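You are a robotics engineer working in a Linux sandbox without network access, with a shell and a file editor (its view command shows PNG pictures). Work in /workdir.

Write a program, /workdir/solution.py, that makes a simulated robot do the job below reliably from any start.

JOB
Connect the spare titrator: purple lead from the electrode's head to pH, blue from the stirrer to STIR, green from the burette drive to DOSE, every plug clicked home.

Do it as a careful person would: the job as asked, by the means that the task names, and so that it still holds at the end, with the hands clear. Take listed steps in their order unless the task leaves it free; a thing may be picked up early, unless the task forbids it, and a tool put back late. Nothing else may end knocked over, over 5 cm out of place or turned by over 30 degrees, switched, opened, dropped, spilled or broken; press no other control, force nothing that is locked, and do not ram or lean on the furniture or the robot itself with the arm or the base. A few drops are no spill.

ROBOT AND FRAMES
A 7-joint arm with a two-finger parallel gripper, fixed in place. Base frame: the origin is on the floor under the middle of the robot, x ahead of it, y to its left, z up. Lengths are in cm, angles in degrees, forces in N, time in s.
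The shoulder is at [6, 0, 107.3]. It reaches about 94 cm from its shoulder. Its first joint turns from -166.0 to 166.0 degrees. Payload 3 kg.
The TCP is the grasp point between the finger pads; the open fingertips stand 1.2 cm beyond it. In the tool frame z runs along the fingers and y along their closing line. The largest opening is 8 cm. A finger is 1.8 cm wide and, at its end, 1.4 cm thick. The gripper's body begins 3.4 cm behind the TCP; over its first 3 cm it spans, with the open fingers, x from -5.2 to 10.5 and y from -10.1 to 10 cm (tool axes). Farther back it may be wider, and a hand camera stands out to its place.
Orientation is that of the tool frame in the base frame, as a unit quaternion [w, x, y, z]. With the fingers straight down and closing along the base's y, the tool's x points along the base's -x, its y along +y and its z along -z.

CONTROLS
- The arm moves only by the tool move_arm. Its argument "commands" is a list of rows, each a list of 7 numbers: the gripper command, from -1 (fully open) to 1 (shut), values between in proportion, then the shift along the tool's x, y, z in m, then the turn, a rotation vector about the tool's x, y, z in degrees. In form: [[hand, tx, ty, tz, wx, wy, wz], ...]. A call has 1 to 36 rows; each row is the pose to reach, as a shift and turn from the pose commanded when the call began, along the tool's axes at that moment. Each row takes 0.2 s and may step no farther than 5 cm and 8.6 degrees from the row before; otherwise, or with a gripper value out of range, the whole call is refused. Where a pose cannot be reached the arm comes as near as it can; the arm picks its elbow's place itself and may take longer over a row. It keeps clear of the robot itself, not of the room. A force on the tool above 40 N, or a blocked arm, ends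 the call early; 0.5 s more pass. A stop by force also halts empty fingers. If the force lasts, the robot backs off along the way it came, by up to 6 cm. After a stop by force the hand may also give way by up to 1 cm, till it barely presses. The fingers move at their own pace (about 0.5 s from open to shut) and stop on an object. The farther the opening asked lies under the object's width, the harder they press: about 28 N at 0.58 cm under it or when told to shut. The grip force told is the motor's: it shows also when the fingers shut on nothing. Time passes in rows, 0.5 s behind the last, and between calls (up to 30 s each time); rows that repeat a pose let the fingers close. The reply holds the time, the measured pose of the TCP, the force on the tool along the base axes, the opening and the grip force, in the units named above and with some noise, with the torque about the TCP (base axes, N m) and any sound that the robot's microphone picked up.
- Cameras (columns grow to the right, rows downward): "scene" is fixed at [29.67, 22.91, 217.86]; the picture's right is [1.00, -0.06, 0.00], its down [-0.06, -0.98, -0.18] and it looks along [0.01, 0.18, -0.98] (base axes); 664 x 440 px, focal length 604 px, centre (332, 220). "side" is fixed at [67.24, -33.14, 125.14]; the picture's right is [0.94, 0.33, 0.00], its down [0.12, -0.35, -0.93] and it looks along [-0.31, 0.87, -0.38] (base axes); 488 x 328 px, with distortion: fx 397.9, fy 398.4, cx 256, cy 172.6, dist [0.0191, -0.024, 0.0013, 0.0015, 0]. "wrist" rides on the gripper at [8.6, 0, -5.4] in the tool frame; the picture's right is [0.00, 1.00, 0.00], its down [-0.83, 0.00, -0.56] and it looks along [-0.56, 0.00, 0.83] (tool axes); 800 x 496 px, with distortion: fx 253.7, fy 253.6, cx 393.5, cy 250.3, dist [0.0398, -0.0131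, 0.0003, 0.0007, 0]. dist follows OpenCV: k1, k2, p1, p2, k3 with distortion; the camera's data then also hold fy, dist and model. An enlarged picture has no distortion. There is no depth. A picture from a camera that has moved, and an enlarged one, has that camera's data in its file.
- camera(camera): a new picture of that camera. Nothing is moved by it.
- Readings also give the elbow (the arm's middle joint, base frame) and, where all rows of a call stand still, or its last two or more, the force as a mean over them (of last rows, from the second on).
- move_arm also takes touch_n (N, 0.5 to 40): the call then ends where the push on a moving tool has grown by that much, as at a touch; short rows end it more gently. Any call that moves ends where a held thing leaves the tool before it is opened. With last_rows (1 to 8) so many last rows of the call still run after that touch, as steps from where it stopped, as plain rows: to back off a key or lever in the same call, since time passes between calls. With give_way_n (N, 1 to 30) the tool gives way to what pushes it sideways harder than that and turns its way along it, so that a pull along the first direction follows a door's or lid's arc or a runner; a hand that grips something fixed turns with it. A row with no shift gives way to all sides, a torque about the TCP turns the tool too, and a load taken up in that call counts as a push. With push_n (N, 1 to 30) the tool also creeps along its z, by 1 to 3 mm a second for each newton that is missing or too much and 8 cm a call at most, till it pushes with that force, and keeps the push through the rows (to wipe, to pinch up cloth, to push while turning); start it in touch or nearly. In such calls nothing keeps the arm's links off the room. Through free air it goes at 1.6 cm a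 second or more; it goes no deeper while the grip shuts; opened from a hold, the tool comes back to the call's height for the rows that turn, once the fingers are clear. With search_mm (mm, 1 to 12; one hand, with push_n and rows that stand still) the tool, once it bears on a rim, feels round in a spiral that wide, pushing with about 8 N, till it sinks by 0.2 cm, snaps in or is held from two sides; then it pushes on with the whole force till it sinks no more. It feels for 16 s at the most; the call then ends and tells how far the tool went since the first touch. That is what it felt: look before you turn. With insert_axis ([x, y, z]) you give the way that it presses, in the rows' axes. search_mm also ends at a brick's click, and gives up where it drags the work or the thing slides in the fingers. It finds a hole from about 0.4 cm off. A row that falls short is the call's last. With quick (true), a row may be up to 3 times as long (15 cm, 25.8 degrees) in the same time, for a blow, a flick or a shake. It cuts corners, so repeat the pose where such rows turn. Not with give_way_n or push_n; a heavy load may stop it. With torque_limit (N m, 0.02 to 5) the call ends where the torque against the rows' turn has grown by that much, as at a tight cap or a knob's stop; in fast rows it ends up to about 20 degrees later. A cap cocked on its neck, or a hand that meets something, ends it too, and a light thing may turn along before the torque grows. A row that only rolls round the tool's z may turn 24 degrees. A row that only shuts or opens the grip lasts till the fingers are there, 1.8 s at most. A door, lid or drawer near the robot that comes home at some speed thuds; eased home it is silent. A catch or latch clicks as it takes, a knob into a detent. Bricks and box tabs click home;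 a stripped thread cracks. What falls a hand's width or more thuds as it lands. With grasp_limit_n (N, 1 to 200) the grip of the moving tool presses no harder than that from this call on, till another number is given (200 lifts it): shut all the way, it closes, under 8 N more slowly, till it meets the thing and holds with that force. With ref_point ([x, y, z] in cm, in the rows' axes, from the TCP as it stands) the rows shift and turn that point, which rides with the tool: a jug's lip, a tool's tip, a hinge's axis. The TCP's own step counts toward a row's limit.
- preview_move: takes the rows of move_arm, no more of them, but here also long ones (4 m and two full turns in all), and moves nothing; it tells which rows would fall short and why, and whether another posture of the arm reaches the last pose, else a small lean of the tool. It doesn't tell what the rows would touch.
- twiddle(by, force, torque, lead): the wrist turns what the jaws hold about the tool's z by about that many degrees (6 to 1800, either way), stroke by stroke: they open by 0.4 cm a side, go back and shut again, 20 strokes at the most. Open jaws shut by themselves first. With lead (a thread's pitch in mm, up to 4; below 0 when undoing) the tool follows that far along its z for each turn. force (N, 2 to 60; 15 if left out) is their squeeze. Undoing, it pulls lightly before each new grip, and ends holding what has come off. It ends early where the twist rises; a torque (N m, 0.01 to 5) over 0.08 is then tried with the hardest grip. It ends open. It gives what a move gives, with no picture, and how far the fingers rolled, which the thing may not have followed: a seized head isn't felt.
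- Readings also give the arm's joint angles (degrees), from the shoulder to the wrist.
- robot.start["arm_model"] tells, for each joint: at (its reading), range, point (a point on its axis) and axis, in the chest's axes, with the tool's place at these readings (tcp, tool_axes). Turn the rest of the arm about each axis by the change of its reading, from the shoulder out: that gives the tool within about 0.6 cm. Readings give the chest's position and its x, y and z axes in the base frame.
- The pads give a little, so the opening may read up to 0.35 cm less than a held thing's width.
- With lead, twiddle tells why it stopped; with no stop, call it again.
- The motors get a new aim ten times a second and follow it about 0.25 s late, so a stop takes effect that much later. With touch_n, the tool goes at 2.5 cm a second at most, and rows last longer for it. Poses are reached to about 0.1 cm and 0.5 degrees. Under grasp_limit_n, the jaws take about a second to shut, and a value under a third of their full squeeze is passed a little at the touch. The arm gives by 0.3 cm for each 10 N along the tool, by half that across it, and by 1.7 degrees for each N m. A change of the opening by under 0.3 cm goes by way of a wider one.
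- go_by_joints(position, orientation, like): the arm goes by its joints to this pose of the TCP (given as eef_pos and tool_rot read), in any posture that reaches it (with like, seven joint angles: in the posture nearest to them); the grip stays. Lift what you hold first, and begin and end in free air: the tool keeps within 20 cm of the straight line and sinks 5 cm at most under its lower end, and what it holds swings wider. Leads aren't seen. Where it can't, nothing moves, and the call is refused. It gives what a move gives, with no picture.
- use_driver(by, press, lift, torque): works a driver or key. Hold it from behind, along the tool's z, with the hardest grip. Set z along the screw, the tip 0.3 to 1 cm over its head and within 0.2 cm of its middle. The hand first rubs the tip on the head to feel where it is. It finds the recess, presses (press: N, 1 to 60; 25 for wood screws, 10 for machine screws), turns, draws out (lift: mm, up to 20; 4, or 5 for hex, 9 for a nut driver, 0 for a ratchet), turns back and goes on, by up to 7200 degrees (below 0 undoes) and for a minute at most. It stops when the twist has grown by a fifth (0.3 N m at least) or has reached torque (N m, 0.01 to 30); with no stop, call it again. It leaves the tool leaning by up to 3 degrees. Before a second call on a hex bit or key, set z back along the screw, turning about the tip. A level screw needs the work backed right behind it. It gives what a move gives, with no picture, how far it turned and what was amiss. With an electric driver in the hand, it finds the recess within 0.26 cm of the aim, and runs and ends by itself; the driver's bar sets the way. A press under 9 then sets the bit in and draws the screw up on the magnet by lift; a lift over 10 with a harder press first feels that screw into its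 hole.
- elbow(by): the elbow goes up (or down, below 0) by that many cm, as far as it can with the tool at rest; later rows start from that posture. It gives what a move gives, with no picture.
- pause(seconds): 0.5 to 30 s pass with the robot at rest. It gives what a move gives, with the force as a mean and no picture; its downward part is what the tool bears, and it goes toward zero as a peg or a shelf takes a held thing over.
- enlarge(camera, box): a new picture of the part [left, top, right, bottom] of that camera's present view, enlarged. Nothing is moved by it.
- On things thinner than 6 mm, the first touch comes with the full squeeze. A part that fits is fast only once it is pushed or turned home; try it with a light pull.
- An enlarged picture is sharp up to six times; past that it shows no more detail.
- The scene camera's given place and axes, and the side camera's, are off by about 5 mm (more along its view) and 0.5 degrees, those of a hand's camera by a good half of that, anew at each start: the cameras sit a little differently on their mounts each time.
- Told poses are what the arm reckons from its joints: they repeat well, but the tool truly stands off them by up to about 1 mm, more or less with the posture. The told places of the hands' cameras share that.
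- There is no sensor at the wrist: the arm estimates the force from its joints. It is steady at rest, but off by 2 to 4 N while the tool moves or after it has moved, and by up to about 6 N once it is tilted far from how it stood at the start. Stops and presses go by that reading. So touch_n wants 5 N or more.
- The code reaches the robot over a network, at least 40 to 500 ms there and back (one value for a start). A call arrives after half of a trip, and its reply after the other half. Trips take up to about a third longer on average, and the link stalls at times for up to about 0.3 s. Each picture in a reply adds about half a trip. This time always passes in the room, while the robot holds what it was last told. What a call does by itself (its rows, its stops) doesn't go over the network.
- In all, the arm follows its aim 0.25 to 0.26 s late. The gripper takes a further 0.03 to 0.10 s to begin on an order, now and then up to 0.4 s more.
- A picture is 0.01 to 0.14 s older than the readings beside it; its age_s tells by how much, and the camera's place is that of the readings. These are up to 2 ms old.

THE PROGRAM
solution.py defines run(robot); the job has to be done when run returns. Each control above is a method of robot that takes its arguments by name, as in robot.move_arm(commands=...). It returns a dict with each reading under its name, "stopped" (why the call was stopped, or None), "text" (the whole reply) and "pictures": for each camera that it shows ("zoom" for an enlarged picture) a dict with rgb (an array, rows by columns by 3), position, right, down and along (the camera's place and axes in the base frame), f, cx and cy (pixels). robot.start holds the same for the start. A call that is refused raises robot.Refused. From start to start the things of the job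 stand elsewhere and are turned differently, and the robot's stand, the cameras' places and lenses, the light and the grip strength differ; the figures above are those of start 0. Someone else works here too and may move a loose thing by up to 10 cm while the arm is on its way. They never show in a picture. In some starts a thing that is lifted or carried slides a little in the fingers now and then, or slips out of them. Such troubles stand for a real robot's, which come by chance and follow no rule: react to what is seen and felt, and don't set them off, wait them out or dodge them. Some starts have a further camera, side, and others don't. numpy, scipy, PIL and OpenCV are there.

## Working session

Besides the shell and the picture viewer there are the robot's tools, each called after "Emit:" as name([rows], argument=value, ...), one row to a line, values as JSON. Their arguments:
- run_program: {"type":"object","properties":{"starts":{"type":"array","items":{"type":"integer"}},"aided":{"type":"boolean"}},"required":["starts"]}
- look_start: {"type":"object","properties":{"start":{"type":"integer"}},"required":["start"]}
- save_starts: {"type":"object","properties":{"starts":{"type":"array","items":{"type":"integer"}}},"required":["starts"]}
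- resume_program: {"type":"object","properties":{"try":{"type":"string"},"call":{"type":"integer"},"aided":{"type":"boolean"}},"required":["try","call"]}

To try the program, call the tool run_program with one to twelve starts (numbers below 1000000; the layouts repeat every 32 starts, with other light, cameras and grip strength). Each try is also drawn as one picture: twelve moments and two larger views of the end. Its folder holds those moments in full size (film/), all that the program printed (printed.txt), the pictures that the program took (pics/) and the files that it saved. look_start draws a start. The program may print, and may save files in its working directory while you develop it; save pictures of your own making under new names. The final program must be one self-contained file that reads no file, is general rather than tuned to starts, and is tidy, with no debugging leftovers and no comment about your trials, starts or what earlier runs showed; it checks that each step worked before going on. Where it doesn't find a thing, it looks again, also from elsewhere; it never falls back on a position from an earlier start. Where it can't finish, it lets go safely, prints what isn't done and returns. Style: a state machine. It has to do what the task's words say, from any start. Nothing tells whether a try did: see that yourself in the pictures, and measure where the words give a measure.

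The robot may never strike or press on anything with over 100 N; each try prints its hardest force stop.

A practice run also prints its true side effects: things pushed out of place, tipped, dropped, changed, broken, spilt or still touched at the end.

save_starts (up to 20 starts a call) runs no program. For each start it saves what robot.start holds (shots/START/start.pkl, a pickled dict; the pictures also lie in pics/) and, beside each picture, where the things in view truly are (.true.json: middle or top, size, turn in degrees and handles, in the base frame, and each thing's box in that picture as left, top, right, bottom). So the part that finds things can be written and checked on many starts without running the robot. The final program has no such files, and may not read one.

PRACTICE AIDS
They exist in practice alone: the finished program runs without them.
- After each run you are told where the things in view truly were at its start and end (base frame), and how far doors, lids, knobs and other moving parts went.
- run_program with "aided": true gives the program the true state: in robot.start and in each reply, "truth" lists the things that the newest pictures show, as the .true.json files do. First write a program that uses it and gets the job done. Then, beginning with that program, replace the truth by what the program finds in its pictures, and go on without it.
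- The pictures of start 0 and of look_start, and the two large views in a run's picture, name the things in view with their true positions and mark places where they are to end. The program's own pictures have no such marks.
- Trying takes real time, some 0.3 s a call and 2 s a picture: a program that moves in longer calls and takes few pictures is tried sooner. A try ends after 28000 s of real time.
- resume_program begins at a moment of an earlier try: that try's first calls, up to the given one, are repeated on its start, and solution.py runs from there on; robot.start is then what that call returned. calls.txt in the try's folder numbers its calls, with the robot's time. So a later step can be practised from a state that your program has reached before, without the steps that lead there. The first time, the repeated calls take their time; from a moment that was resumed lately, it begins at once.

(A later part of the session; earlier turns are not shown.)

```bash
cd /workdir; cat src/70_arm.py src/50_plugs.py
```

```text
# ---------------------------------------------------------------- the arm

SHOULDER_X = 6.0


class Arm:
    """Moves the hand through poses and takes pictures with it."""

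    def __init__(self, robot):
        self.robot, self.optics, self.asked_opening = robot, Optics(), 8.0
        self.sounds = ""
        self.note(robot.start)
        self.wide = View(robot.start["pictures"]["wrist"], self.tool, self.opening, self.optics)

    def note(self, reply):
        w, x, y, z = reply["tool_rot"]
        self.tool = Pose(reply["eef_pos"], Rotation.from_quat([x, y, z, w]).as_matrix())
        self.opening = reply["grip_width"]
        self.stopped = bool(reply.get("stopped"))
        self.sounds += str(reply.get("heard", ""))

    def heard(self, sound):
        """Whether a sound was heard since it was last asked for."""
        heard, self.sounds = sound in self.sounds, self.sounds.replace(sound, "")
        return heard

    def rows(self, poses):
        """The poses as rows of a call that begins where the hand is."""
        steps = [self.tool.inverse() * pose for pose in poses]
        grip = float(np.clip(1 - self.asked_opening / 4, -1, 1))
        return [[grip, *(step.p / 100).tolist(), *rotation_vector(step.R).tolist()] for step in steps]

    def move(self, *stations, step=4.6, turn=8.2, **options):
        """Goes through the stations in straight lines; returns whether nothing stopped it."""
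        path = []
        for last, station in zip((self.tool, *stations), stations):
            steps = max(np.linalg.norm(station.p - last.p) / step,
                        np.linalg.norm(rotation_vector(last.R.T @ station.R)) / turn)
            path += between(last, station, int(np.ceil(steps - 1e-3)))
        while path:
            count = 1
            while count < min(36, len(path)) and np.linalg.norm(rotation_vector(self.tool.R.T @ path[count].R)) < 165:
                count += 1
            self.note(self.robot.move_arm(commands=self.rows(path[:count]), **options))
            if self.stopped or np.linalg.norm(self.tool.p - path[count - 1].p) > 0.9:
                return False
            path = path[count:]
        return True

    def lower(self, goal):
        """Comes down on a pose from above, gently at the end; stops where the fingers touch something."""
        self.move(goal.shifted(1.2 * UP))
        self.move(goal, step=0.24, touch_n=8)

    def change_posture(self, goal, swivel):
        """Goes to a pose in free air with the wrist bent the way that leaves it most room."""
        bearing = np.degrees(np.arctan2(goal.p[1], goal.p[0] - SHOULDER_X))
        roll = wrap(bearing - np.degrees(np.arctan2(-goal.R[0, 1], goal.R[1, 1])) + 45) - 45
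        x, y, z, w = Rotation.from_matrix(goal.R).as_quat().tolist()
        self.note(self.robot.go_by_joints(position=goal.p.tolist(), orientation=[w, x, y, z],
                                          like=[bearing - swivel, -10, swivel, 140, 0, 50, roll]))

    def set_opening(self, opening):
        self.asked_opening = opening
        self.note(self.robot.move_arm(commands=self.rows([self.tool] * 2)))

    def press(self, goal, force, step):
        """Creeps toward a pose until the push has grown by force, and takes the load off; tells if it got there."""
        arrived = self.move(goal, step=step, touch_n=force)
        if arrived and np.linalg.norm(self.tool.p - goal.p) > 0.2:
            self.move(self.tool.shifted(self.tool.p - goal.p))
        return arrived

    def feel_in(self, direction, force, width):
        """Presses along a direction while feeling round (width in mm) for a hole."""
        self.note(self.robot.move_arm(commands=self.rows([self.tool] * 3), push_n=force, search_mm=width,
                                      insert_axis=(direction @ self.tool.R).tolist()))

    def look(self):
        picture = self.robot.camera(camera="wrist")["pictures"]["wrist"]
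        self.wide = View(picture, self.tool, self.opening, self.optics)
        return self.wide

    def zoom(self, points, margin):
        """An enlarged picture of the part of the present view that holds the points, with a margin in cm."""
        wide = self.wide
        points = wide.tool(self.tool.local(np.atleast_2d(points)))
        pixels = wide.project(points)
        half = np.ptp(pixels, axis=0) / 2 + margin * wide.scale(points[0])
        half = wide.size * np.clip(np.max(half / wide.size), 1 / 12, 0.45)
        middle = np.clip((pixels.min(axis=0) + pixels.max(axis=0)) / 2, half + 1, wide.size - half - 1)
        box = np.round(np.concatenate([middle - half, middle + half])).astype(int).tolist()
        picture = self.robot.enlarge(camera="wrist", box=box)["pictures"]["zoom"]
        return View(picture, self.tool, self.opening, self.optics)


# ---------------------------------------------------------------- plugs
# A plug's pose has its origin in the middle of the body's front face and x pointing along the pin.

BODY_LENGTH, SLEEVE_LENGTH, CABLE_RADIUS = 3.0, 1.0, 0.2


def polygon(radius, corners, phase=0.0):
    angle = np.radians(phase) + np.arange(corners) * 2 * np.pi / corners
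    return radius * np.column_stack([np.cos(angle), np.sin(angle)])


def section_at(x, section):
    return np.column_stack([np.full(len(section), x), section])


class Shape:
    """The build of one kind of plug; its body's edges are rounded by bevel."""

    def __init__(self, width, height, pin, section, bevel, rolls):
        self.width, self.height, self.pin, self.rolls = width, height, pin, rolls
        self.roll_spread = 2.0 if len(rolls) == 1 else 30.0
        inset = section * (1 - 2 * bevel / np.array([width, height]))
        self.corners = np.vstack([section_at(x, s) for depth, s in
                                  ((0, inset), (0.3 * bevel, 0.3 * inset + 0.7 * section), (bevel, section))
                                  for x in (-depth, depth - BODY_LENGTH)])


def rounded_box(width, height, radius):
    arc = polygon(radius, 16, 11.25)
    return arc + np.sign(arc) * [width / 2 - radius, height / 2 - radius]


OCTAGON = polygon(0.7, 8, 22.5)
SHAPES = {"purple": Shape(1.293, 1.293, 1.0, OCTAGON, 0.04, (0, -11, 11, 22)),
          "blue": Shape(1.293, 1.293, 1.4, OCTAGON, 0.04, (0, -11, 11, 22)),
          "green": Shape(1.7, 1.3, 0.9, rounded_box(1.7, 1.3, 0.15), 0.15, (0,))}
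BODY_MIDDLE, BODY_REAR = np.array([-BODY_LENGTH / 2, 0, 0]), np.array([-BODY_LENGTH, 0, 0])
PLUG_ENDS = np.array([[1.0, 0, 0], [-BODY_LENGTH - SLEEVE_LENGTH, 0, 0]])
ABOVE_NOSE = np.array([[0, y, z] for y in (-0.3, 0, 0.3) for z in (0.85, 1.0, 1.15, 1.3)])
SLEEVE = np.vstack([section_at(-BODY_LENGTH, polygon(0.42, 10)),
                    section_at(-BODY_LENGTH - SLEEVE_LENGTH, polygon(0.28, 10))])


def hull(pixels):
    """The indices of the pixels' convex hull, in order."""
    return cv2.convexHull(pixels.astype(np.float32), returnPoints=False).ravel()


def depth_inside(pixels, shape):
    """How deep each pixel lies in the convex hull of a shape's pixels (below 0 outside)."""
    contour = shape[hull(shape)].astype(np.float32)
    return np.array([cv2.pointPolygonTest(contour, (float(u), float(v)), True) for u, v in pixels])


def silhouette(view, pose, corners, count):
    """The outline of a convex body as a view sees it."""
    pixels = view.project(pose(corners))
    order = hull(pixels)
    order = np.append(order, order[0])
    length = np.concatenate([[0], np.cumsum(np.linalg.norm(np.diff(pixels[order], axis=0), axis=1) + 1e-9)])
    at = (np.arange(count) + 0.5) / count * length[-1]
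    i = np.searchsorted(length, at) - 1
    start, tangents = corners[order[i]], corners[order[i + 1]] - corners[order[i]]
    share = (at - length[i]) / (length[i + 1] - length[i])
    return Outline(start + share[:, None] * tangents, tangents, corners.mean(axis=0))


def match_body(view, colour, pose, reach):
    """Matches a plug's silhouette, leaving out what its own sleeve hides. The reach is in cm."""
    outline = silhouette(view, pose, SHAPES[colour].corners, 56)
    if pose.local(view.camera.p)[0] < -BODY_LENGTH:
        hidden = depth_inside(view.project(pose(outline.points)), view.project(pose(SLEEVE))) > -1
        outline = outline.only(~hidden)
    return Match(view, view.tints[colour], outline, pose, max(1.5, reach * view.scale(pose.p)), 4)


def fit_plug(views, colour, guess, pivot, spread, reaches):
    """Fits a plug within a spread of a guess: shifts, and turns about a pivot.

    Returns its pose and for each view the share of its outline that was seen there.
    """
    placed = lambda x: (guess * Pose(pivot)).nudged(x) * Pose(-pivot)
    x = np.zeros(6)
    for reach in reaches:
        matches = [match_body(view, colour, placed(x), reach) for view in views]
        blurs = [max(0.5, 0.25 * reach * view.scale(guess.p)) for view in views]
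        x = solve(lambda x: np.concatenate([m.misses(placed(x)) / b for m, b in zip(matches, blurs)]),
                  x, lambda x: x / np.array(spread))
    pose = placed(x)
    return pose, [m.agreement(pose, max(1.0, 0.06 * m.view.scale(pose.p))) for m in matches]


def fit_lying_plug(views, colour, guess):
    """Fits a plug on the bench. One view can't tell its height and dip, which then stay as guessed."""
    shape = SHAPES[colour]
    spread = (2, 2, 0.02, 3, 0.5, 40) if len(views) == 1 else (2, 2, 0.2, shape.roll_spread, 3, 40)
    fits = [fit_plug(views, colour, guess.nudged([0, 0, 0, roll, 0, 0]), BODY_MIDDLE, spread, (0.6, 0.4, 0.25, 0.15, 0.1))
            for roll in (shape.rolls if len(views) > 1 else [0])]
    pose, seen = max(fits, key=lambda fit: sum(fit[1]))
    return Pose(pose.p, level_axes(pose.heading, pose.dip)), min(seen)


def fit_raised_plug(views, colour, guess):
    """Fits a plug that other leads hold off the bench, somewhere on the first view's ray through the guess."""
    middle = guess * Pose(BODY_MIDDLE)
    ray = views[0].camera.p - middle.p
    starts = [middle.shifted(lift * ray / ray[2]) * Pose([0, 0, 0], level_axes(0, dip)) * Pose(-BODY_MIDDLE)
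              for lift, dip in itertools.product((0.7, 1.5, 2.3, 3.1, 4.0, 5.0), (-20, 0, 20))]
    fits = [fit_plug(views, colour, start, BODY_MIDDLE, (1, 1, 1, 20, 15, 20), (0.5, 0.3, 0.15, 0.1)) for start in starts]
    pose, seen = max(fits, key=lambda fit: min(fit[1]))
    return Pose(pose.p, level_axes(pose.heading, pose.dip)), min(seen)


def lies_covered(view, colour, plug):
    """Whether another lead lies on a plug where the fingers are to hold it."""
    half = SHAPES[colour].width / 2 - 0.15
    top = view.project(plug([[x, y, 0.9] for x in np.linspace(-3.4, -1.4, 15) for y in np.linspace(-half, half, 9)]))
    return sum(sample(view.masks[other], top).mean() for other in HUES if other != colour) > 0.08


def fit_seated_plug(view, colour, mouth):
    """The pose of a plug that sticks in a socket, or None where none is seen."""
    fits = [fit_plug([view], colour, mouth * Pose([-gap, 0, 0]), np.zeros(3), (1, 0.04, 0.04, 12, 2, 3),
                     (0.4, 0.25, 0.15, 0.1)) for gap in (0.0, 0.5, 1.0)]
    fits = [(seen, pose) for pose, (seen,) in fits if seen > 0.5 and mouth.local(pose.p)[0] < 0.15]
    return max(fits, key=lambda fit: fit[0])[1] if fits else None


def fit_held_plug(view, colour, guess):
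    """The pose of the plug between the fingers, seen from behind, or None where it isn't seen."""
    shape, tint, rear = SHAPES[colour], view.purity(colour), guess * Pose(BODY_REAR)
    placed = lambda x: rear.nudged(x) * Pose(-BODY_REAR)
    marks = (Outline.of_circle(0.41, 24, -BODY_LENGTH).inside_out()
             + Outline.of_circle(CABLE_RADIUS, 16, -BODY_LENGTH - SLEEVE_LENGTH))
    outline = lambda pose: silhouette(view, pose, shape.corners, 64) + marks

    slides = np.array(list(itertools.product(np.arange(-0.9, 0.91, 0.3), [0], np.arange(-0.9, 0.91, 0.04))))
    steps, best = np.array([0.05, 0.15]) * view.scale(rear.p), -np.inf
    for roll, pitch in itertools.product(shape.rolls, range(-30, 21, 2)):
        pose = placed(np.array([0, 0, 0, roll, pitch, 0.0]))
        edges = outline(pose)
        _, normals = edges.drawn(view, pose)
        pixels = view.project(pose(edges.points)[None] + (slides @ rear.R.T)[:, None])
        above = placed(np.array([0, 0, 0, 0, pitch, 0.0]))(ABOVE_NOSE)
        drop = np.mean([sample(tint, pixels - s * normals) - sample(tint, pixels + s * normals) for s in steps], axis=0)
        beyond = np.clip(2 * sample(tint, view.project(above[None] + (slides @ rear.R.T)[:, None])) - 0.5, 0, 1)
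        contrast = (drop.mean(axis=1) - 0.25 * beyond.mean(axis=1)
                    - 0.002 * abs(pitch) - 0.04 * np.linalg.norm(slides, axis=1))
        if contrast.max() > best:
            best, x = contrast.max(), np.array([*slides[np.argmax(contrast)], roll, pitch, 0])

    spread = np.array([0.4, 0.1, 0.5, shape.roll_spread, 8.0, 0.3])
    for reach in (0.12, 0.08, 0.05, 0.03):
        pixels = reach * view.scale(rear.p)
        match = Match(view, tint, outline(placed(x)), placed(x), pixels, 0.06)
        x = solve(lambda x: match.misses(placed(x)) / (0.3 * pixels), x, lambda x: x / spread)
    seen = match.agreement(placed(x), 0.025 * view.scale(rear.p))
    return placed(x) * Pose([0, 0, 0], rotation([-x[3], 0, 0])) if seen > 0.5 else None


def tail_evidence(view, colour, pose):
    """How much what lies behind a plug's body looks like a dark sleeve and a cable (0 to 2)."""
    behind = lambda steps, sides: pose([[-BODY_LENGTH - s, y, 0.15] for s in steps for y in sides])
    beside = view.project(pose([[x, y, -0.7] for x in (-4, -2, 0) for y in (-1.8, 1.8)]))
    around = np.percentile(-sample(view.dark, beside), 60)
    sleeve = view.project(behind((0.4, 0.6, 0.8), (-0.1, 0.1)))
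    dark = (-sample(view.dark, sleeve) < 0.62 * around) & (sample(view.tints[colour], sleeve) < 0.12 * around)
    cable = view.project(behind((1.4, 1.8, 2.2), np.arange(-0.6, 0.61, 0.15)))
    coloured = sample(view.masks[colour], cable).reshape(3, -1).max(axis=1)
    return dark.mean() + coloured.mean()


def turned_round(pose):
    return pose * Pose(BODY_REAR, level_axes(180))


# ---------------------------------------------------------------- the electrode

HEAD_RADIUS, HEAD_LENGTH = 0.85, 2.33
HEAD = np.vstack([section_at(x, polygon(HEAD_RADIUS, 24)) for x in (0, HEAD_LENGTH)])


def find_head(view, stirrer):
    """The pose of the socket in the electrode's head, which stands over the stirrer, or None."""
    count, _, stats, middles = cv2.connectedComponentsWithStats(view.masks["purple"].astype(np.uint8))
    for label in range(1, count):
        middle = view.on_plane([middles[label]], stirrer([5.5, 0, 0]), stirrer.R[:, 0])[0]
        _, side, height = stirrer.local(middle)
        head = Pose(middle + HEAD_LENGTH / 2 * UP, level_axes(stirrer.heading + 180, 90))
        drawn = view.project(head(HEAD)).astype(np.float32)
        share = stats[label, cv2.CC_STAT_AREA] / max(cv2.contourArea(drawn[hull(drawn)]), 1)
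        if abs(side) < 4 and 6 < height < 20 and 0.55 < share < 1.6:
            return head
    return None


def fit_head(views, head):
    """Fits the electrode's head to views from different sides; None where they don't agree."""
    x = np.zeros(3)
    for reach in (1.0, 0.6, 0.3, 0.15, 0.1):
        pose = head * Pose(x)
        matches = [Match(view, view.tints["purple"], silhouette(view, pose, HEAD, 64), pose,
                         reach * view.scale(head.p), 3) for view in views]
        x = solve(lambda x: np.concatenate([m.misses(head * Pose(x)) / (0.25 * reach * m.view.scale(head.p))
                                            for m in matches]), x, lambda x: x / 3)
    head = head * Pose(x)
    return head if all(m.agreement(head, 0.08 * m.view.scale(head.p)) > 0.55 for m in matches) else None


def refit_socket(view, socket):
    """A socket's pose, shifted to where an enlarged view shows its rim."""
    placed = lambda x: socket.pose * Pose(x)
    rim = silhouette(view, socket.pose, HEAD, 64) if socket.upright else RING
    x, scale = np.zeros(3), view.scale(socket.pose.p)
    for reach in (0.35, 0.15, 0.08):
        match = Match(view, view.tints[socket.colour], rim, placed(x), reach * scale, 2)
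        x = solve(lambda x: match.misses(placed(x)) / (0.3 * reach * scale), x, lambda x: x / [0.07, 0.15, 0.15])
    return placed(x) if match.agreement(placed(x), max(1.5, 0.04 * scale)) > 0.4 else socket.pose
```

```bash
cd /workdir; cat src/30_pads.py src/40_sockets.py; cat dev/mk.sh dev/trace.py dev/tr.sh dev/t_rake.py
```

```text
# ---------------------------------------------------------------- the hand camera's seat

SEAT_SPREAD = np.array([0.3, 0.3, 0.3, 0.2, 0.2, 0.3])
# Edges of a finger pad that the hand camera sees against something lighter,
# as tool x, distance from the pad's face, tool z.
PAD_EDGES = np.array([[[0.86, 0.2, 0.93], [0.86, 0.8, 0.93]],
                      [[-0.86, 0.15, -0.6], [-0.86, 0.7, -0.6]],
                      [[0.86, 0.925, -0.45], [0.86, 0.925, 0.75]],
                      [[-0.75, 0.8, -0.6], [0.75, 0.8, -0.6]],
                      [[-0.86, -0.025, -0.5], [-0.86, -0.025, -0.1]]])


def pad_outline(opening):
    segments = [np.vstack([edge, [0, 0.45, 0.3]]) + [0, opening / 2, 0] for edge in PAD_EDGES]
    return Outline.of_segments([s * [1, side, 1] for side in (-1, 1) for s in segments], 8)


def match_pads(view, reach):
    return Match(view, view.dark, pad_outline(view.opening), view.tool, reach, 12)


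def learn_optics(view):
    """Finds the camera's shift from the open pads and its colour cast from the white fingers."""
    optics = view.optics
    optics.seat = np.zeros(6)
    outline = pad_outline(view.opening)
    _, normals = outline.drawn(view, view.tool)
    shade = cv2.GaussianBlur(np.log(view.raw.mean(axis=2, dtype=np.float32) + 10), (0, 0), 1.2)
    shifts = np.array(list(itertools.product(np.arange(-1.2, 1.21, 0.08), repeat=3)))
    pixels = view.project(view.tool(outline.points)[None] - (shifts @ view.told.R.T)[:, None])
    contrast = sample(shade, pixels + 2.5 * normals) - sample(shade, pixels - 2.5 * normals)
    optics.seat[:3] = shifts[np.argmax(np.clip(contrast, -0.5, 0.5).sum(axis=1))]

    fingers = [[0.0, side * (view.opening / 2 + y), z] for side in (-1, 1)
               for y, z in ((1.2, -0.85), (1.45, -1.3), (1.7, -1.7))]
    white = np.median(sample(cv2.blur(view.raw, (5, 5)), view.project(view.tool(fingers))), axis=0)
    optics.gain = (white.mean() / white).astype(np.float32)

    for reach in (3, 1.5):
        match = match_pads(view, reach)

        def misses(seat):
            optics.seat = seat
            return match.misses(view.tool) / 0.4
        optics.seat = solve(misses, optics.seat, lambda seat: seat / SEAT_SPREAD)
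    return match.agreement(view.tool, 1.0) > 0.5


# ---------------------------------------------------------------- sockets
# A socket's pose has its origin in the mouth and x pointing into the hole.

RING_RADIUS = 1.415
SOCKET_PITCH = 5.0
SOCKET_HEIGHT = 5.0
RING = Outline.of_circle(RING_RADIUS, 48)
# For each device: the colours of the sockets on its face, and how far left of its middle they lie.
FACES = {"titrator": {"purple": SOCKET_PITCH, "blue": 0.0, "green": -SOCKET_PITCH},
         "stirrer": {"blue": 0.0},
         "drive": {"green": 0.0}}


def discs(view, colour):
    """The middles (pixels) and areas of the elliptic patches of a colour."""
    mask = cv2.morphologyEx(view.masks[colour].astype(np.uint8), cv2.MORPH_OPEN, np.ones((2, 2), np.uint8))
    found = []
    for contour in cv2.findContours(mask, cv2.RETR_EXTERNAL, cv2.CHAIN_APPROX_NONE)[0]:
        area = cv2.contourArea(contour)
        if area < 30 or len(contour) < 12:
            continue
        middle, (a, b), _ = cv2.fitEllipse(contour)
        if min(a, b) > 0.25 * max(a, b) and abs(area / (np.pi * a * b / 4) - 1) < 0.08:
            found.append((np.array(middle) - 0.5, area + len(contour) / 2))
    return found


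def ring_misfit(view, socket, area):
    """How far a patch's area is from that of a socket's ring (as a logarithm)."""
    drawn = cv2.contourArea(view.project(socket(RING.points)).astype(np.float32))
    return abs(np.log(area / max(drawn, 1e-3)))


def find_titrator(view):
    """The pose of the titrator's middle socket, from its row of three rings."""
    eye, best, least = view.camera.p, None, 1.0
    for row in itertools.product(*(discs(view, colour) for colour in FACES["titrator"])):
        rays = view.rays([middle for middle, _ in row])
        if np.any(rays[:, 2] > -0.05):
            continue
        left, middle, right = rays / -rays[:, 2:]
        depth = 2 * SOCKET_PITCH / max(np.linalg.norm(left - right), 1e-6)
        across = left - right
        pose = Pose(eye + depth * middle, level_axes(np.degrees(np.arctan2(-across[0], across[1]))))
        if pose.local(eye)[0] > -5 or np.linalg.norm(pose.p[:2]) > 110:
            continue
        misfit = depth * np.linalg.norm((left + right) / 2 - middle) + max(
            ring_misfit(view, pose * Pose([0, y, 0]), area)
            for y, (_, area) in zip(FACES["titrator"].values(), row))
        if misfit < least:
            best, least = pose, misfit
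    return best


def find_device(views, titrator, colour):
    """The pose of the single socket of a device that stands beside the titrator."""
    best, least = None, 0.9
    for view in views:
        for middle, area in discs(view, colour):
            pose = Pose(view.on_plane([middle], titrator.p)[0], titrator.R)
            depth, side, _ = titrator.local(pose.p)
            misfit = ring_misfit(view, pose, area) + 0.15 * abs(depth)
            if abs(depth) < 7 and 13 < abs(side) < 36 and misfit < least:
                best, least = pose, misfit
    return best


def fit_faces(views, faces):
    """Fits the devices' poses and the camera's seat to the rings and pads in several views.

    Returns the poses, and for each device the number of views in which its rings were well seen.
    """
    optics, names = views[0].optics, list(faces)
    rings = [(name, colour, Pose([0, y, 0])) for name in names for colour, y in FACES[name].items()]
    pads = [match_pads(view, 2) for view in views if view.dist.any()]
    x = np.concatenate([optics.seat] + [[*faces[name].p, faces[name].heading] for name in names])
    start = x.copy()

    def poses(x):
        return {name: Pose(v[:3], level_axes(v[3])) for name, v in zip(names, x[6:].reshape(-1, 4))}

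    def misses(x):
        optics.seat, now = x[:6], poses(x)
        return np.concatenate([m.misses(now[name] * ring) / (blur * m.view.scale(now[name].p))
                               for name, ring, m in matches] + [m.misses(m.view.tool) / 0.4 for m in pads])

    for reach, blur in ((1.0, 0.3), (0.5, 0.1), (0.25, 0.04), (0.15, 0.03)):
        optics.seat, now, matches = x[:6], poses(x), []
        for view, (name, colour, ring) in itertools.product(views, rings):
            pixels = max(2.0, reach * view.scale(now[name].p))
            match = Match(view, view.tints[colour], RING, now[name] * ring, pixels, 3)
            if len(match.points) > 0.5 * match.tried:
                matches.append((name, ring, match))
        x = solve(misses, x, lambda x: np.concatenate([x[:6] / SEAT_SPREAD, (x - start)[6:] / 5]))
    optics.seat, now = x[:6], poses(x)
    seen = {name: {id(m.view) for n, ring, m in matches if n == name
                   and m.agreement(now[name] * ring, 0.12 * m.view.scale(now[name].p)) > 0.6} for name in names}
    return now, {name: len(ids) for name, ids in seen.items()}


#!/bin/bash
# usage: mk.sh ['extra python']
cd /workdir; cat src/[1-8]*.py dev/trace.py > solution.py; echo "$1" >> solution.py; python3 -m py_compile solution.py && date


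# ======== development harness
import re,pickle,sys,types,zlib,time as _time
LOG=[]; CALLS=[0]; STATE=['']; JOB=[None]
View.__getstate__=lambda s:{k:v for k,v in s.__dict__.items() if k not in('rgb','dark','hsv','masks','tints')}
Arm.__getstate__=lambda s:{k:v for k,v in s.__dict__.items() if k not in('robot',)}
Chart.__getstate__=lambda s:{'frame':s.frame}
Chart.__setstate__=lambda s,d:s.__init__(d['frame'])
def B(p):
    b=JOB[0].bench; q=b.frame.local(p.p); return 'u%.2f v%.2f z%.2f h%.0f'%(q[1],-q[0],q[2],b.heading(p))
class Spy:
    def __init__(s,r): s.r=r; s.start=r.start; s.Refused=r.Refused
    def __getattr__(s,n):
        def f(**k):
            CALLS[0]+=1
            r=getattr(s.r,n)(**k)
            if 'eef_pos' in r and JOB[0].bench and n not in('camera','enlarge'):
                w,x,y,z=r['tool_rot']; t=Pose(r['eef_pos'],Rotation.from_quat([x,y,z,w]).as_matrix())
                print('   #%d t%.0f'%(CALLS[0],r['clock']),n[:4],len(k.get('commands',[])),B(t),'F',(np.array(r['ft_force'])@JOB[0].bench.frame.R).round(0).astype(int).tolist(),'w',r['grip_width'],np.round(r['joint angles']).astype(int).tolist(),r.get('heard',''),(r['stopped'] or '')[:(400 if 'limit' in (r['stopped'] or '') else 60)],r.get('the tool went since the first touch',''),file=FULL)
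                if r['stopped'] and 'push_n' not in k: NOTES.append('#%d %s'%(CALLS[0],'touch' if 'as was asked' in r['stopped'] else re.sub(r'in row \d+: |the force on the tool passed its | \(the read.*','',r['stopped'][8:80])))
                if any('out of reach' in x for x in r): NOTES.append('#%d short'%CALLS[0])
                if n=='go_by_joints': NOTES.append('JOINTS')
                if 'push_n' in k: NOTES.append('feel')
                if r.get('heard'): NOTES.append(str(r['heard']))
            return r
        return f
NOTES=[]
def _keep(f):
    def g(s,*a):
        v=f(s,*a); LOG.append((f'{STATE[0]}#{CALLS[0]}',cv2.imencode('.png',v.raw,[16,1])[1],v.told.p,v.told.R,v.focal,v.centre,v.dist,v.tool.p,v.tool.R,v.opening)); return v
    return g
Arm.look=_keep(Arm.look); Arm.zoom=_keep(Arm.zoom)
def _tell(name,fmt):
    f=globals()[name]
    def g(*a):
        r=f(*a)
        try: t=fmt(r,*a)
        except Exception as e: t=repr(e)
        if t: print('    ',name,t,file=FULL)
        return r
    globals()[name]=g
def _rel(a,b):
    d=a.inverse()*b; return '%s %s'%(d.p.round(2).tolist(),rotation_vector(d.R).round(1).tolist())
_tell('fit_lying_plug',lambda r,v,c,g:'' if v[0].dist.any() else f'{B(r[0])} dip {np.degrees(-r[0].R[2,0]):.1f} seen {r[1]:.2f}')
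_tell('fit_held_plug',lambda r,v,c,g:_rel(g,r) if r else 'NONE')
_tell('refit_socket',lambda r,v,s:_rel(s.pose,r) if r is not s.pose else 'KEPT')
_tell('fit_seated_plug',lambda r,v,c,s:c+' '+(_rel(s,r) if r else 'NONE'))
_tell('fit_raised_plug',lambda r,v,c,g:f'{B(r[0])} dip {r[0].dip:.1f} seen {r[1]:.2f}')
_tell('lies_covered',lambda r,*a:r and 'COVERED')
_tell('plan_spot',lambda r,b,v,p,*a:STATE[0]=='lay_down' and f'{p.colour} {B(p.pose)} -> {r and B(r)}')
_tell('plan_rake',lambda r,b,v,p,*a:f'plug {B(p.pose)} -> '+(f'op {r[0]} {B(r[1])} => {B(r[2])}' if r else 'NONE'))
def run(robot):
    global FULL
    _m=types.ModuleType(__name__); _m.__dict__.update(globals()); sys.modules[__name__]=_m
    FULL=open('trace.txt','w'); spy=Spy(robot); line=[]
    if RESUME:
        f,n=RESUME; job,name=pickle.load(open(f'/workdir/runs/{f}/states.pkl','rb'))[n]; job=pickle.loads(zlib.decompress(job) if job[:1]==b'x' else job); job.__dict__.setdefault('taboo',None); job.__dict__.pop('spot',None); job.arm.robot=spy; job.arm.note(robot.start); state=getattr(job,name); CALLS[0]=int(n)
    else: job=Job(spy); state=job.search
    JOB[0]=job; states={}; t0=_time.process_time()
    try:
        while state and len(line)<MAXSTEPS and not STOP(job,state.__name__):
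            n=STATE[0]=state.__name__
            if n in('choose','locate','carry','inspect','measure','rake','check','aim','lay_down') and CALLS[0] not in states: states[CALLS[0]]=(zlib.compress(pickle.dumps(job),1),n)
            print(f'{n} @{CALLS[0]}',job.socket.name if job.socket else '',job.plug.colour+' '+B(job.plug.pose) if n in('measure','rake') else '',file=FULL); FULL.flush()
            c=CALLS[0]; state=state()
            line.append((n[:3] if n!='choose' else '\n'+job.socket.name[-4:] if state==job.locate else '')+(f'{job.plug.colour[0]}@{c}' if n in('rake','put_down','regrip','lay_down') else f'@{c}' if (n=='choose' and state==job.locate) else '')+('('+';'.join(NOTES)+')' if NOTES else '')); NOTES.clear()
    finally:
        t=re.sub(r' +',' ',' '.join(line).replace('\n','| ')); t=re.sub(r'ins\((#\d+ touch;)?snap\)','INS',t).replace('loc mea gra car aim INS rel che','OK').replace('loc mea gra lay','mv').replace('ins che che che che che che ins fin','END').replace('sea sur','').replace('loc rak','rak'); print(t,end=' '); import resource; print('cpu %.0f'%(_time.process_time()-t0),'MB',resource.getrusage(0).ru_maxrss//1000,'plugged',[int(s.plugged) for s in job.bench.sockets] if job.bench else None)
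        states[CALLS[0]]=(zlib.compress(pickle.dumps(job),1),state.__name__ if state else 'finish')
        FULL.close(); pickle.dump((LOG,),open('log.pkl','wb')); pickle.dump(states,open('states.pkl','wb'))
RESUME=None; MAXSTEPS=220; STOP=lambda job,n:False
#!/bin/bash
# usage: tr.sh run from to
awk -v a=$2 -v b=$3 '{ if (match($0,/[#@][0-9]+/)) n=substr($0,RSTART+1,RLENGTH-1)+0; if (n>=a && n<=b) print }' /workdir/runs/$1/trace.txt | cut -c1-${4:-150}
exec(open('dev/dl.py').read())
# usage: t_rake.py run:call[:socket index] ...   what locate decides on the picture taken at that call
ims=[]
for arg in sys.argv[1:]:
    r,c,*k=arg.split(':'); c=int(c); d=glob.glob(f'runs/{r}')[0]; S=pickle.load(open(d+'/states.pkl','rb')); L=pickle.load(open(d+'/log.pkl','rb'))[0]
    job=unjob(S[max(k for k in S if k<=c)][0]); b=job.bench; job.__dict__.pop('others',None); job.__dict__.pop('spot',None); job.taboo=None; job.plug=None; job.raked=[]
    if not hasattr(b,'inland'): b.inland=cv2.distanceTransform(b.top.astype(np.uint8), cv2.DIST_L2, 3) * b.chart.CELL + 0.2
    v=[mkview(e,job.arm.optics) for e in L if e[0].startswith('locate') and int(e[0].split('#')[1])<=c][-1]
    job.go_to_lookout=lambda *a:0; job.arm.look=lambda:v
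    job.socket=b.sockets[int(k[0])] if k else job.socket or b.sockets[0]; job.socket.tries=0
    t=time.time(); st=job.locate().__name__; t=time.time()-t; im=bgr(v,1.3)
    def B(p): q=b.frame.local(p.p); return 'u%.1f v%.1f h%.0f'%(q[1],-q[0],b.heading(p))
    P=lambda pts,col,r=1:dots(im,v.project(np.array(pts)),col,1.3,r)
    txt=''
    if st=='rake':
        s=job.stroke(); txt=f'op {s[0]} {B(s[1])} => {B(s[2])}'
        for side in(-1,1): P([q([0.6,side*(s[0]/2+.7),1.2]) for q in [s[1]]+between(s[1],s[2],14)],(0,0,255),2)
    elif st=='measure':
        g=job.grip(0.3,b.cables(v,job.plug)); spot=job.taboo is not None and job.spot(g.pose.inverse()*g.aligned); txt=f'grip {B(g.pose)} z{g.pose.p[2]-74:.2f} op {g.opening:.1f}'+(f' spot {B(spot)}' if spot else '')
        P(g.pose([[x,s*(g.opening/2+y),1.2] for x in(-.8,.8) for y in(0,1.4) for s in(-1,1)]),(0,0,255))
        if spot: P(spot([[x,0,0] for x in np.arange(-3,1,.3)]),(0,255,255),2)
    print(arg,st,job.plug and job.plug.colour,job.plug and B(job.plug.pose),txt,'%.1fs'%t)
    ims.append(np.ascontiguousarray(im[::-1,::-1][280:600,150:900]))
sheet([cv2.resize(i,None,fx=.66,fy=.66,interpolation=cv2.INTER_AREA) for i in ims],3)
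```

```bash
cd /workdir; ls runs | tail -30; ls runs/028_start52; cat runs/028_start52/printed.txt | head -30; cat dev/multi.py; dev/tr.sh 028_start52 0 110 170 | grep -v "^   #" | head -70
```

```text
024_start27
024_start31
024_start4
024_start5
024_start7
025_start2
026_start10
026_start13
026_start23
026_start24
026_start30
026_start31
026_start4
026_start9
027_start32
027_start33
027_start35
027_start38
027_start40
027_start43
027_start44
027_start46
028_start47
028_start48
028_start50
028_start52
028_start53
028_start54
028_start57
028_start64
calls.txt
film
film.png
log.pkl
pics
printed.txt
solution.py
states.pkl
trace.txt
 | pH@15 mvg@24 mvp@39(#43 the held thing left the tool; the commanded pose is now the me) loc(#46 short;#48 short;JOINTS) rakp@51 loc loc loc | rrer@76 rakb@78 OK | STIR@102 OK | rive@122 loc loc loc | DOSE@142 OK ins che che che ins | pH@174 mvp@184 mvg@199 OK | head@225 rakp@227 mvp@241 OK | rive@269 OK END cpu 41 MB 426 plugged [1, 1, 1, 1, 1, 1]
exec(open('dev/dl.py').read())
# usage: multi.py cols scale run:tag,tag ...
cols=int(sys.argv[1]); k=float(sys.argv[2]); ims=[]
for a in sys.argv[3:]:
    r,tags=a.split(':'); L=pickle.load(open(f'runs/{r}/log.pkl','rb'))[0]
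    for t in tags.split(','):
        for e in L:
            if e[0].split('#')[1]==t:
                im=cv2.resize(bgr(mkview(e,None))[::-1,::-1],None,fx=k,fy=k,interpolation=cv2.INTER_AREA if k<1 else cv2.INTER_CUBIC); cv2.putText(im,f'{r[3:]} {e[0]}',(4,16),0,0.55,(0,0,255),2); ims.append(im)
sheet(ims,cols)
search @0  
survey @2  
choose @15  
locate @15 pH 
measure @17 pH green u-26.01 v18.98 z0.64 h-96
     fit_lying_plug u-25.93 v18.93 z0.64 h-95 dip 0.2 seen 0.94
grasp @19 pH 
     fit_lying_plug u-25.93 v18.93 z0.64 h-95 dip 0.6 seen 0.98
lay_down @24 pH 
     plan_spot green u-25.93 v18.93 z0.64 h-95 -> u-25.94 v15.79 z0.65 h-90
locate @30 pH 
measure @32 pH purple u-29.13 v6.59 z0.64 h-91
     fit_lying_plug u-29.03 v6.65 z0.65 h-91 dip 0.0 seen 0.98
grasp @34 pH 
     fit_lying_plug u-29.00 v6.64 z0.72 h-91 dip -0.1 seen 0.96
lay_down @39 pH 
     plan_spot purple u-29.00 v6.64 z0.72 h-91 -> u-22.00 v14.61 z0.65 h-90
locate @45 pH 
     plan_rake plug u-26.12 v15.86 z0.65 h-90 -> NONE
     plan_rake plug u-26.12 v15.86 z0.65 h-90 -> NONE
     plan_rake plug u-24.11 v14.31 z0.65 h-97 -> op 0.0 u-11.42 v10.39 z1.51 h0 => u-11.42 v15.39 z1.51 h0
rake @51 pH purple u-24.11 v14.31 z0.65 h-97
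     plan_rake plug u-24.11 v14.31 z0.65 h-97 -> op 0.0 u-11.42 v10.39 z1.51 h0 => u-11.42 v15.39 z1.51 h0
locate @56 pH 
     plan_rake plug u-26.04 v15.81 z0.65 h-80 -> NONE
     plan_rake plug u-26.04 v15.81 z0.65 h-80 -> NONE
     plan_rake plug u-24.20 v14.49 z0.65 h-77 -> NONE
     plan_rake plug u-24.20 v14.49 z0.65 h-77 -> NONE
     plan_rake plug u-26.07 v15.78 z0.65 h-80 -> NONE
     plan_rake plug u-26.07 v15.78 z0.65 h-80 -> NONE
     plan_rake plug u-24.22 v14.52 z0.65 h-78 -> NONE
     plan_rake plug u-24.22 v14.52 z0.65 h-78 -> NONE
     plan_rake plug u-26.02 v15.81 z0.65 h-80 -> NONE
     plan_rake plug u-26.02 v15.81 z0.65 h-80 -> NONE
     plan_rake plug u-24.04 v14.48 z0.65 h-76 -> NONE
     plan_rake plug u-24.04 v14.48 z0.65 h-76 -> NONE
     plan_rake plug u-26.09 v15.84 z0.65 h-80 -> NONE
     plan_rake plug u-26.09 v15.84 z0.65 h-80 -> NONE
     plan_rake plug u-24.23 v14.49 z0.65 h-76 -> NONE
     plan_rake plug u-24.23 v14.49 z0.65 h-76 -> NONE
locate @66 pH 
     plan_rake plug u-26.18 v15.85 z0.65 h-80 -> NONE
     plan_rake plug u-26.18 v15.85 z0.65 h-80 -> NONE
     plan_rake plug u-24.31 v14.48 z0.66 h-75 -> NONE
     plan_rake plug u-24.31 v14.48 z0.66 h-75 -> NONE
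     plan_rake plug u-26.15 v15.83 z0.65 h-80 -> NONE
     plan_rake plug u-26.15 v15.83 z0.65 h-80 -> NONE
     plan_rake plug u-24.31 v14.47 z0.65 h-76 -> NONE
     plan_rake plug u-24.31 v14.47 z0.65 h-76 -> NONE
     plan_rake plug u-26.06 v15.76 z0.65 h-79 -> NONE
     plan_rake plug u-26.06 v15.76 z0.65 h-79 -> NONE
     plan_rake plug u-24.22 v14.49 z0.65 h-78 -> NONE
     plan_rake plug u-24.22 v14.49 z0.65 h-78 -> NONE
     plan_rake plug u-26.03 v15.81 z0.65 h-81 -> NONE
     plan_rake plug u-26.03 v15.81 z0.65 h-81 -> NONE
     plan_rake plug u-24.06 v14.45 z0.65 h-76 -> NONE
     plan_rake plug u-24.06 v14.45 z0.65 h-76 -> NONE
locate @76 pH 
choose @76 pH 
locate @76 the stirrer 
     plan_rake plug u37.26 v6.44 z0.66 h83 -> op 3.0 u28.11 v6.22 z1.51 h0 => u28.11 v9.22 z1.51 h0
rake @78 the stirrer blue u37.26 v6.44 z0.66 h83
     plan_rake plug u37.26 v6.44 z0.66 h83 -> op 3.0 u28.11 v6.22 z1.51 h0 => u28.11 v9.22 z1.51 h0
locate @83 the stirrer 
measure @85 the stirrer blue u37.43 v7.90 z0.65 h76
     fit_lying_plug u37.45 v7.94 z0.65 h76 dip -0.0 seen 0.96
grasp @87 the stirrer 
     fit_lying_plug u37.46 v7.95 z0.70 h76 dip -0.4 seen 0.92
carry @92 the stirrer 
aim @93 the stirrer 
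```

```bash
cd /workdir; for r in 028_start50 028_start53 027_start44; do echo == $r; cat runs/$r/printed.txt | head -3 | cut -c1-700; grep -n -B4 -A3 "limit" runs/$r/trace.txt | cut -c1-420; done; cat dev/stats.py
```

```text
== 028_start50
 | pH@15 rakp@17 OK | head@41 mvp@50 OK | rrer@78 rakb@80(#83 limit at 40 N) mvb@94 OK | STIR@120 mvg@129 OK | rive@155 OK | DOSE@175 OK END cpu 20 MB 426 plugged [1, 1, 1, 1, 1, 1]
97-rake @80 the stirrer blue u34.31 v2.79 z0.64 h93
98-     plan_rake plug u34.31 v2.79 z0.64 h93 -> op 7.6 u22.96 v3.13 z1.50 h-15 => u22.96 v8.13 z1.50 h-15
99-   #81 t113 move 10 u22.83 v4.17 z3.92 h-15 F [0, 0, -2] w 7.62 [50, 46, 30, 106, -90, 40, 116]   
100-   #82 t114 move 1 u22.98 v3.07 z2.71 h-15 F [1, -1, -1] w 7.62 [50, 49, 29, 104, -91, 40, 115]   
101:   #83 t116 move 6 u22.93 v3.14 z1.51 h-15 F [0, 0, -1] w 7.62 [51, 50, 28, 103, -93, 39, 117]  stopped in row 6: the force on the tool passed its limit at 40 N (the readings are from after the stop); the commanded pose is now the measured one 
102-   #84 t118 move 6 u22.93 v8.09 z1.52 h-15 F [0, 0, 0] w 7.62 [29, 62, 56, 113, -111, 60, 118]   
103-   #85 t118 move 2 u22.90 v8.11 z6.47 h-15 F [-1, -1, 0] w 7.62 [26, 57, 60, 116, -105, 61, 116]   
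104-locate @85 the stirrer 
== 028_start53
 | pH@15 mvp@24 OK | head@50 mvp@59 mvg@74 OK | rrer@102 rakb@104(#107 limit at 40 N) rakb@111 loc mea(#119 short;JOINTS) gra car aim INS rel che | STIR@138 mvb@147 OK | rive@172 OK | DOSE@192 OK END cpu 22 MB 426 plugged [1, 1, 1, 1, 1, 1]
126-rake @104 the stirrer blue u39.99 v-1.64 z0.64 h41
127-     plan_rake plug u39.99 v-1.64 z0.64 h41 -> op 7.6 u28.91 v3.16 z1.51 h0 => u28.91 v14.16 z1.51 h0
128-   #105 t163 move 8 u28.88 v4.18 z3.94 h0 F [2, 2, 3] w 7.56 [94, 42, -23, 119, -21, -1, 55]   
129-   #106 t164 move 1 u28.89 v3.26 z2.80 h-0 F [2, 0, 2] w 7.56 [92, 44, -22, 117, -20, -1, 55]   
130:   #107 t166 move 6 u28.91 v3.14 z1.48 h-0 F [3, 0, 3] w 7.56 [93, 46, -23, 116, -20, -3, 55]  stopped in row 6: the force on the tool passed its limit at 40 N (the readings are from after the stop); the commanded pose is now the measured one 
131-   #108 t170 move 12 u28.89 v14.14 z1.53 h-0 F [5, -1, 4] w 7.56 [113, 42, -34, 135, -15, -12, 61]   
132-   #109 t171 move 2 u28.92 v14.14 z6.52 h0 F [3, 0, 1] w 7.56 [116, 34, -38, 138, -16, -7, 58]   
133-locate @109 the stirrer 
== 027_start44
 | pH@15 OK | head@34 mvp@43 loc mea gra(#57 limit at 40 N) car aim INS rel che | rrer@71 mvb@80 OK | STIR@105 rakb@107 loc mea gra car aim ins(#126 touch;#127 touch;snap) rel che | rive@131 OK | DOSE@151 OK END cpu 18 MB 425 plugged [1, 1, 1, 1, 1, 1]
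57-grasp @53 the electrode's head 
58-   #54 t78 move 4 u19.11 v12.38 z4.02 h88 F [0, 0, 2] w 1.89 [20, 47, 43, 122, -18, 16, -65]   
59-     fit_lying_plug u21.77 v11.25 z0.73 h90 dip -3.0 seen 0.73
60-   #56 t79 move 1 u19.11 v11.21 z2.73 h90 F [1, 0, 1] w 1.89 [18, 52, 44, 119, -19, 17, -69]   
61:   #57 t82 move 6 u19.17 v11.24 z1.49 h90 F [0, -1, 2] w 1.89 [19, 54, 43, 118, -19, 16, -69]  stopped in row 6: the force on the tool passed its limit at 40 N (the readings are from after the stop); the commanded pose is now the measured one 
62-   #58 t83 move 2 u19.14 v11.22 z1.54 h90 F [2, -1, 3] w 1.26 [18, 54, 43, 118, -19, 16, -69]   
63-carry @58 the electrode's head 
64-   #59 t85 move 8 u11.96 v11.93 z32.91 h90 F [0, -2, 1] w 1.26 [-28, 25, 90, 121, -2, 52, -73]   
import re,glob,sys,numpy as np
rows=[]
for f in sorted(sum([glob.glob(f'runs/{p}*/trace.txt') for p in sys.argv[1:]],[])):
    L=open(f).read().split('\n'); cur=None; last=None
    for i,l in enumerate(L):
        if l.startswith('   #'): last=l
        if l.startswith('carry'):
            m=re.search(r' z([\d.]+) h',last); cur=dict(run=f.split('/')[1],call=l.split()[1],sock=l.split()[-1],z=float(m[1]),seat=[]); rows.append(cur)
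        if cur is None: continue
        if 'fit_held' in l: cur['held']=eval('['+l.split('plug ')[1].replace('] [','],[')+']') if 'NONE' not in l else None
        if l.startswith('insert'): cur['ins']=[]
        if l.startswith('release') and 'ins' in cur and 'v' not in cur:
            m=re.search(r' v([-\d.]+) z([\d.]+)',last); cur['v']=float(m[1]); cur['zi']=float(m[2])
        if l.startswith('   #') and 'ins' in cur and 'v' not in cur: cur['ins'].append(re.search(r'F \[(.*?)\]',l)[1].split(', ')[2 if cur['sock']=='head' else 0]+('s' if 'snap' in l else '')+('T' if 'stopped' in l else ''))
        if 'fit_seated' in l and 'NONE' not in l and not cur['seat']: cur['seat']=eval('['+l.split(' ',7)[7].replace('] [','],[')+']')
for s in ('pH','head','stirrer','STIR','drive','DOSE'):
    R=[r for r in rows if r['sock']==s and r.get('held')]
    H=np.array([[r['held'][0][0],r['held'][0][2],r['held'][1][1]] for r in R]); G=np.array([r['seat'][0][0] for r in R if r['seat']])
    print(s,len(R),'held x,z,pitch mean',H.mean(0).round(2),'sd',H.std(0).round(2),'gap %.2f sd %.2f'%(G.mean(),G.std()))
for r in rows:
    h=r.get('held')
    if not h or r['z']>1.8 or abs(h[0][0])>.3 or abs(h[1][1])>5 or (r['seat'] and r['seat'][0][0]<-0.07):
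        print(r['run'],r['call'],r['sock'],'z',r['z'],h and (h[0][0],h[0][2],h[1][1]),'v',r.get('v'),' '.join(r.get('ins',[])),r['seat'] and (r['seat'][0][0],r['seat'][1][2]))
```

View /workdir/runs/028_start52/film.png

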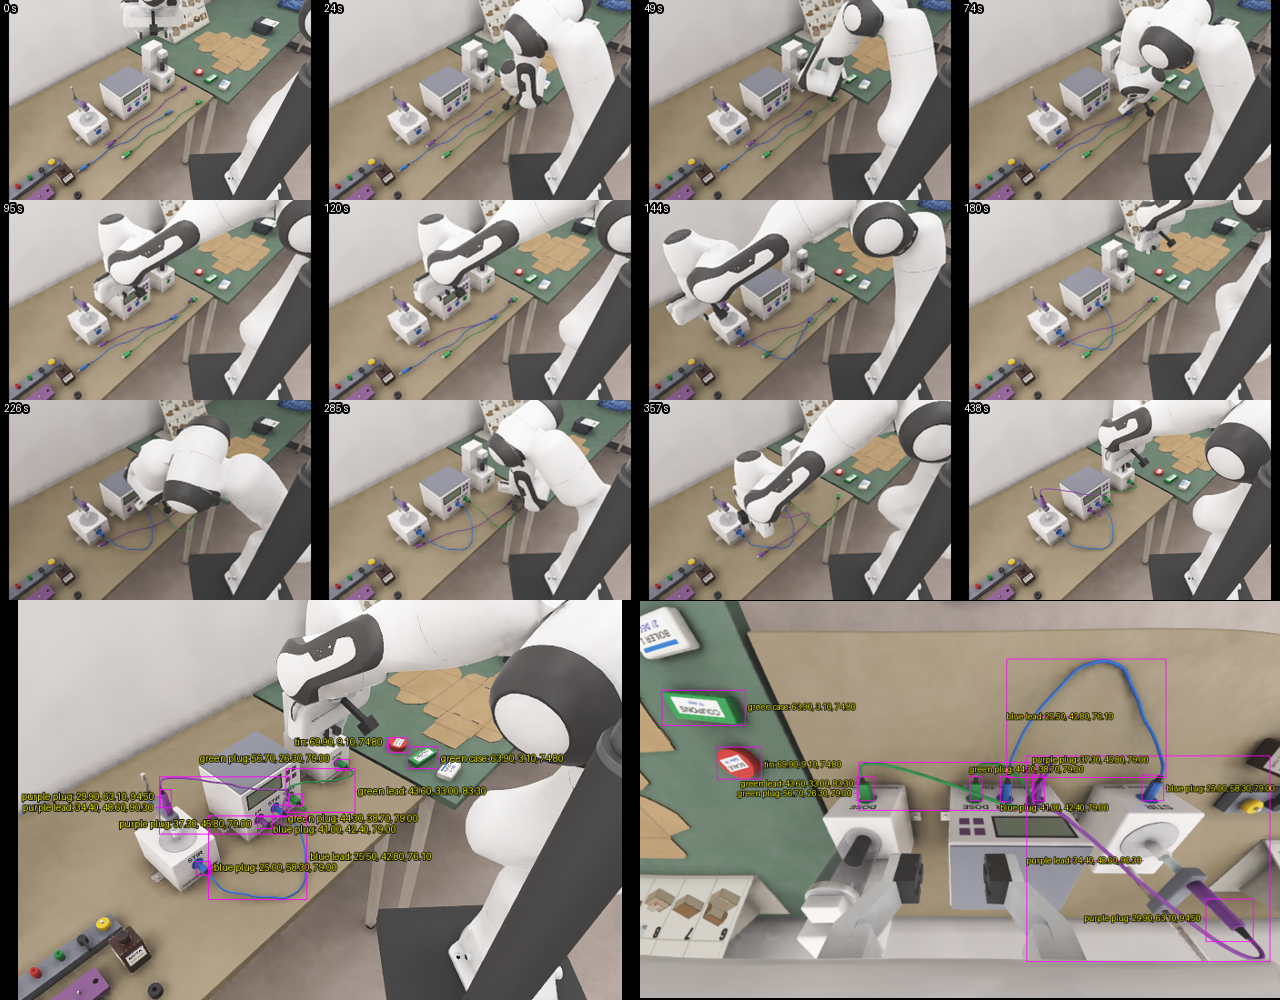

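```bash
cd /workdir; cat runs/027_start35/printed.txt | head -3 | cut -c1-900; grep -n "^locate\|^rake\|plan_rake" runs/027_start35/trace.txt | awk '{print}' | cut -c1-140 | head -40; cat dev/dl.py
```

```text
 | pH@15 rakp@17 OK | head@41 mvp@50 OK | rrer@78 loc loc loc | STIR@98 rakb@100 OK | rive@124 OK | DOSE@144 OK ins che che che che che ins | rrer@175 OK END cpu 26 MB 426 plugged [1, 1, 1, 1, 1, 1]
4:locate @15 pH 
7:     plan_rake plug u-30.55 v6.79 z0.65 h-80 -> op 0.0 u-22.72 v6.96 z1.51 h0 => u-22.72 v10.96 z1.51 h0
8:rake @17 pH purple u-30.55 v6.79 z0.65 h-80
9:     plan_rake plug u-30.55 v6.79 z0.65 h-80 -> op 0.0 u-22.72 v6.96 z1.51 h0 => u-22.72 v10.96 z1.51 h0
15:locate @22 pH 
44:locate @41 the electrode's head 
63:locate @56 the electrode's head 
95:locate @78 the stirrer 
101:locate @88 the stirrer 
104:     plan_rake plug u29.61 v-0.46 z0.65 h-109 -> NONE
105:     plan_rake plug u29.61 v-0.46 z0.65 h-109 -> NONE
110:locate @98 the stirrer 
112:locate @98 STIR 
115:     plan_rake plug u-1.59 v8.67 z0.65 h-128 -> op 0.0 u-0.01 v4.92 z1.51 h0 => u-0.01 v10.92 z1.51 h0
116:rake @100 STIR blue u-1.59 v8.67 z0.65 h-128
117:     plan_rake plug u-1.59 v8.67 z0.65 h-128 -> op 0.0 u-0.01 v4.92 z1.51 h0 => u-0.01 v10.92 z1.51 h0
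123:locate @105 STIR 
152:locate @124 the burette drive 
182:locate @144 DOSE 
244:locate @175 the stirrer 
import glob,pickle,sys,types,json,time
exec(''.join(open(f).read() for f in sorted(glob.glob('/workdir/src/[1-8]*.py'))))
Chart.__setstate__=lambda s,d:s.__init__(d['frame'])
_m=types.ModuleType('<run_path>'); _m.__dict__.update(globals()); sys.modules['<run_path>']=_m
def mkview(e,o):
    v=View.__new__(View); v.tag,v.raw,p,R,v.focal,v.centre,v.dist,tp,tR,v.opening=e[:10]
    v.raw=v.raw if v.raw.ndim==3 else cv2.imdecode(v.raw,1); v.told=Pose(p,R); v.tool=Pose(tp,tR); v.optics=o; v.size=np.array(v.raw.shape[1::-1]); return v
import zlib
def unjob(s): return pickle.loads(zlib.decompress(s) if s[:1]==b'x' else s)
def load(f):
    L=pickle.load(open(f,'rb')); o=Optics(); V=[mkview(e,o) for e in L[0]]; return V,o,L[1:]
def loadrun(d,call=None):
    d=glob.glob(f'/workdir/runs/{d}*')[0]
    S=pickle.load(open(d+'/states.pkl','rb')); job=unjob(S[call or max(S)][0])
    return job,[mkview(e,job.arm.optics) for e in pickle.load(open(d+'/log.pkl','rb'))[0]]
def dots(im,px,c=(0,0,255),k=1,r=1):
    for u in np.atleast_2d(px):
        if abs(u).max()<5000: cv2.circle(im,tuple(np.round(((u+.5)*k-.5)*8).astype(int).tolist()),r*8,c,-1,cv2.LINE_AA,3)
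def bgr(v,k=1): return cv2.resize(np.ascontiguousarray(v.raw[:,:,::-1]),None,fx=k,fy=k,interpolation=cv2.INTER_CUBIC)
def sheet(ims,cols,f='view/a.png'):
    H=max(i.shape[0] for i in ims);W=max(i.shape[1] for i in ims)
    ims=[np.pad(i,((0,H-i.shape[0]),(0,W-i.shape[1]),(0,0))) for i in ims]
    while len(ims)%cols: ims.append(np.zeros_like(ims[0]))
    cv2.imwrite(f,np.vstack([np.hstack(ims[i:i+cols]) for i in range(0,len(ims),cols)]))
```

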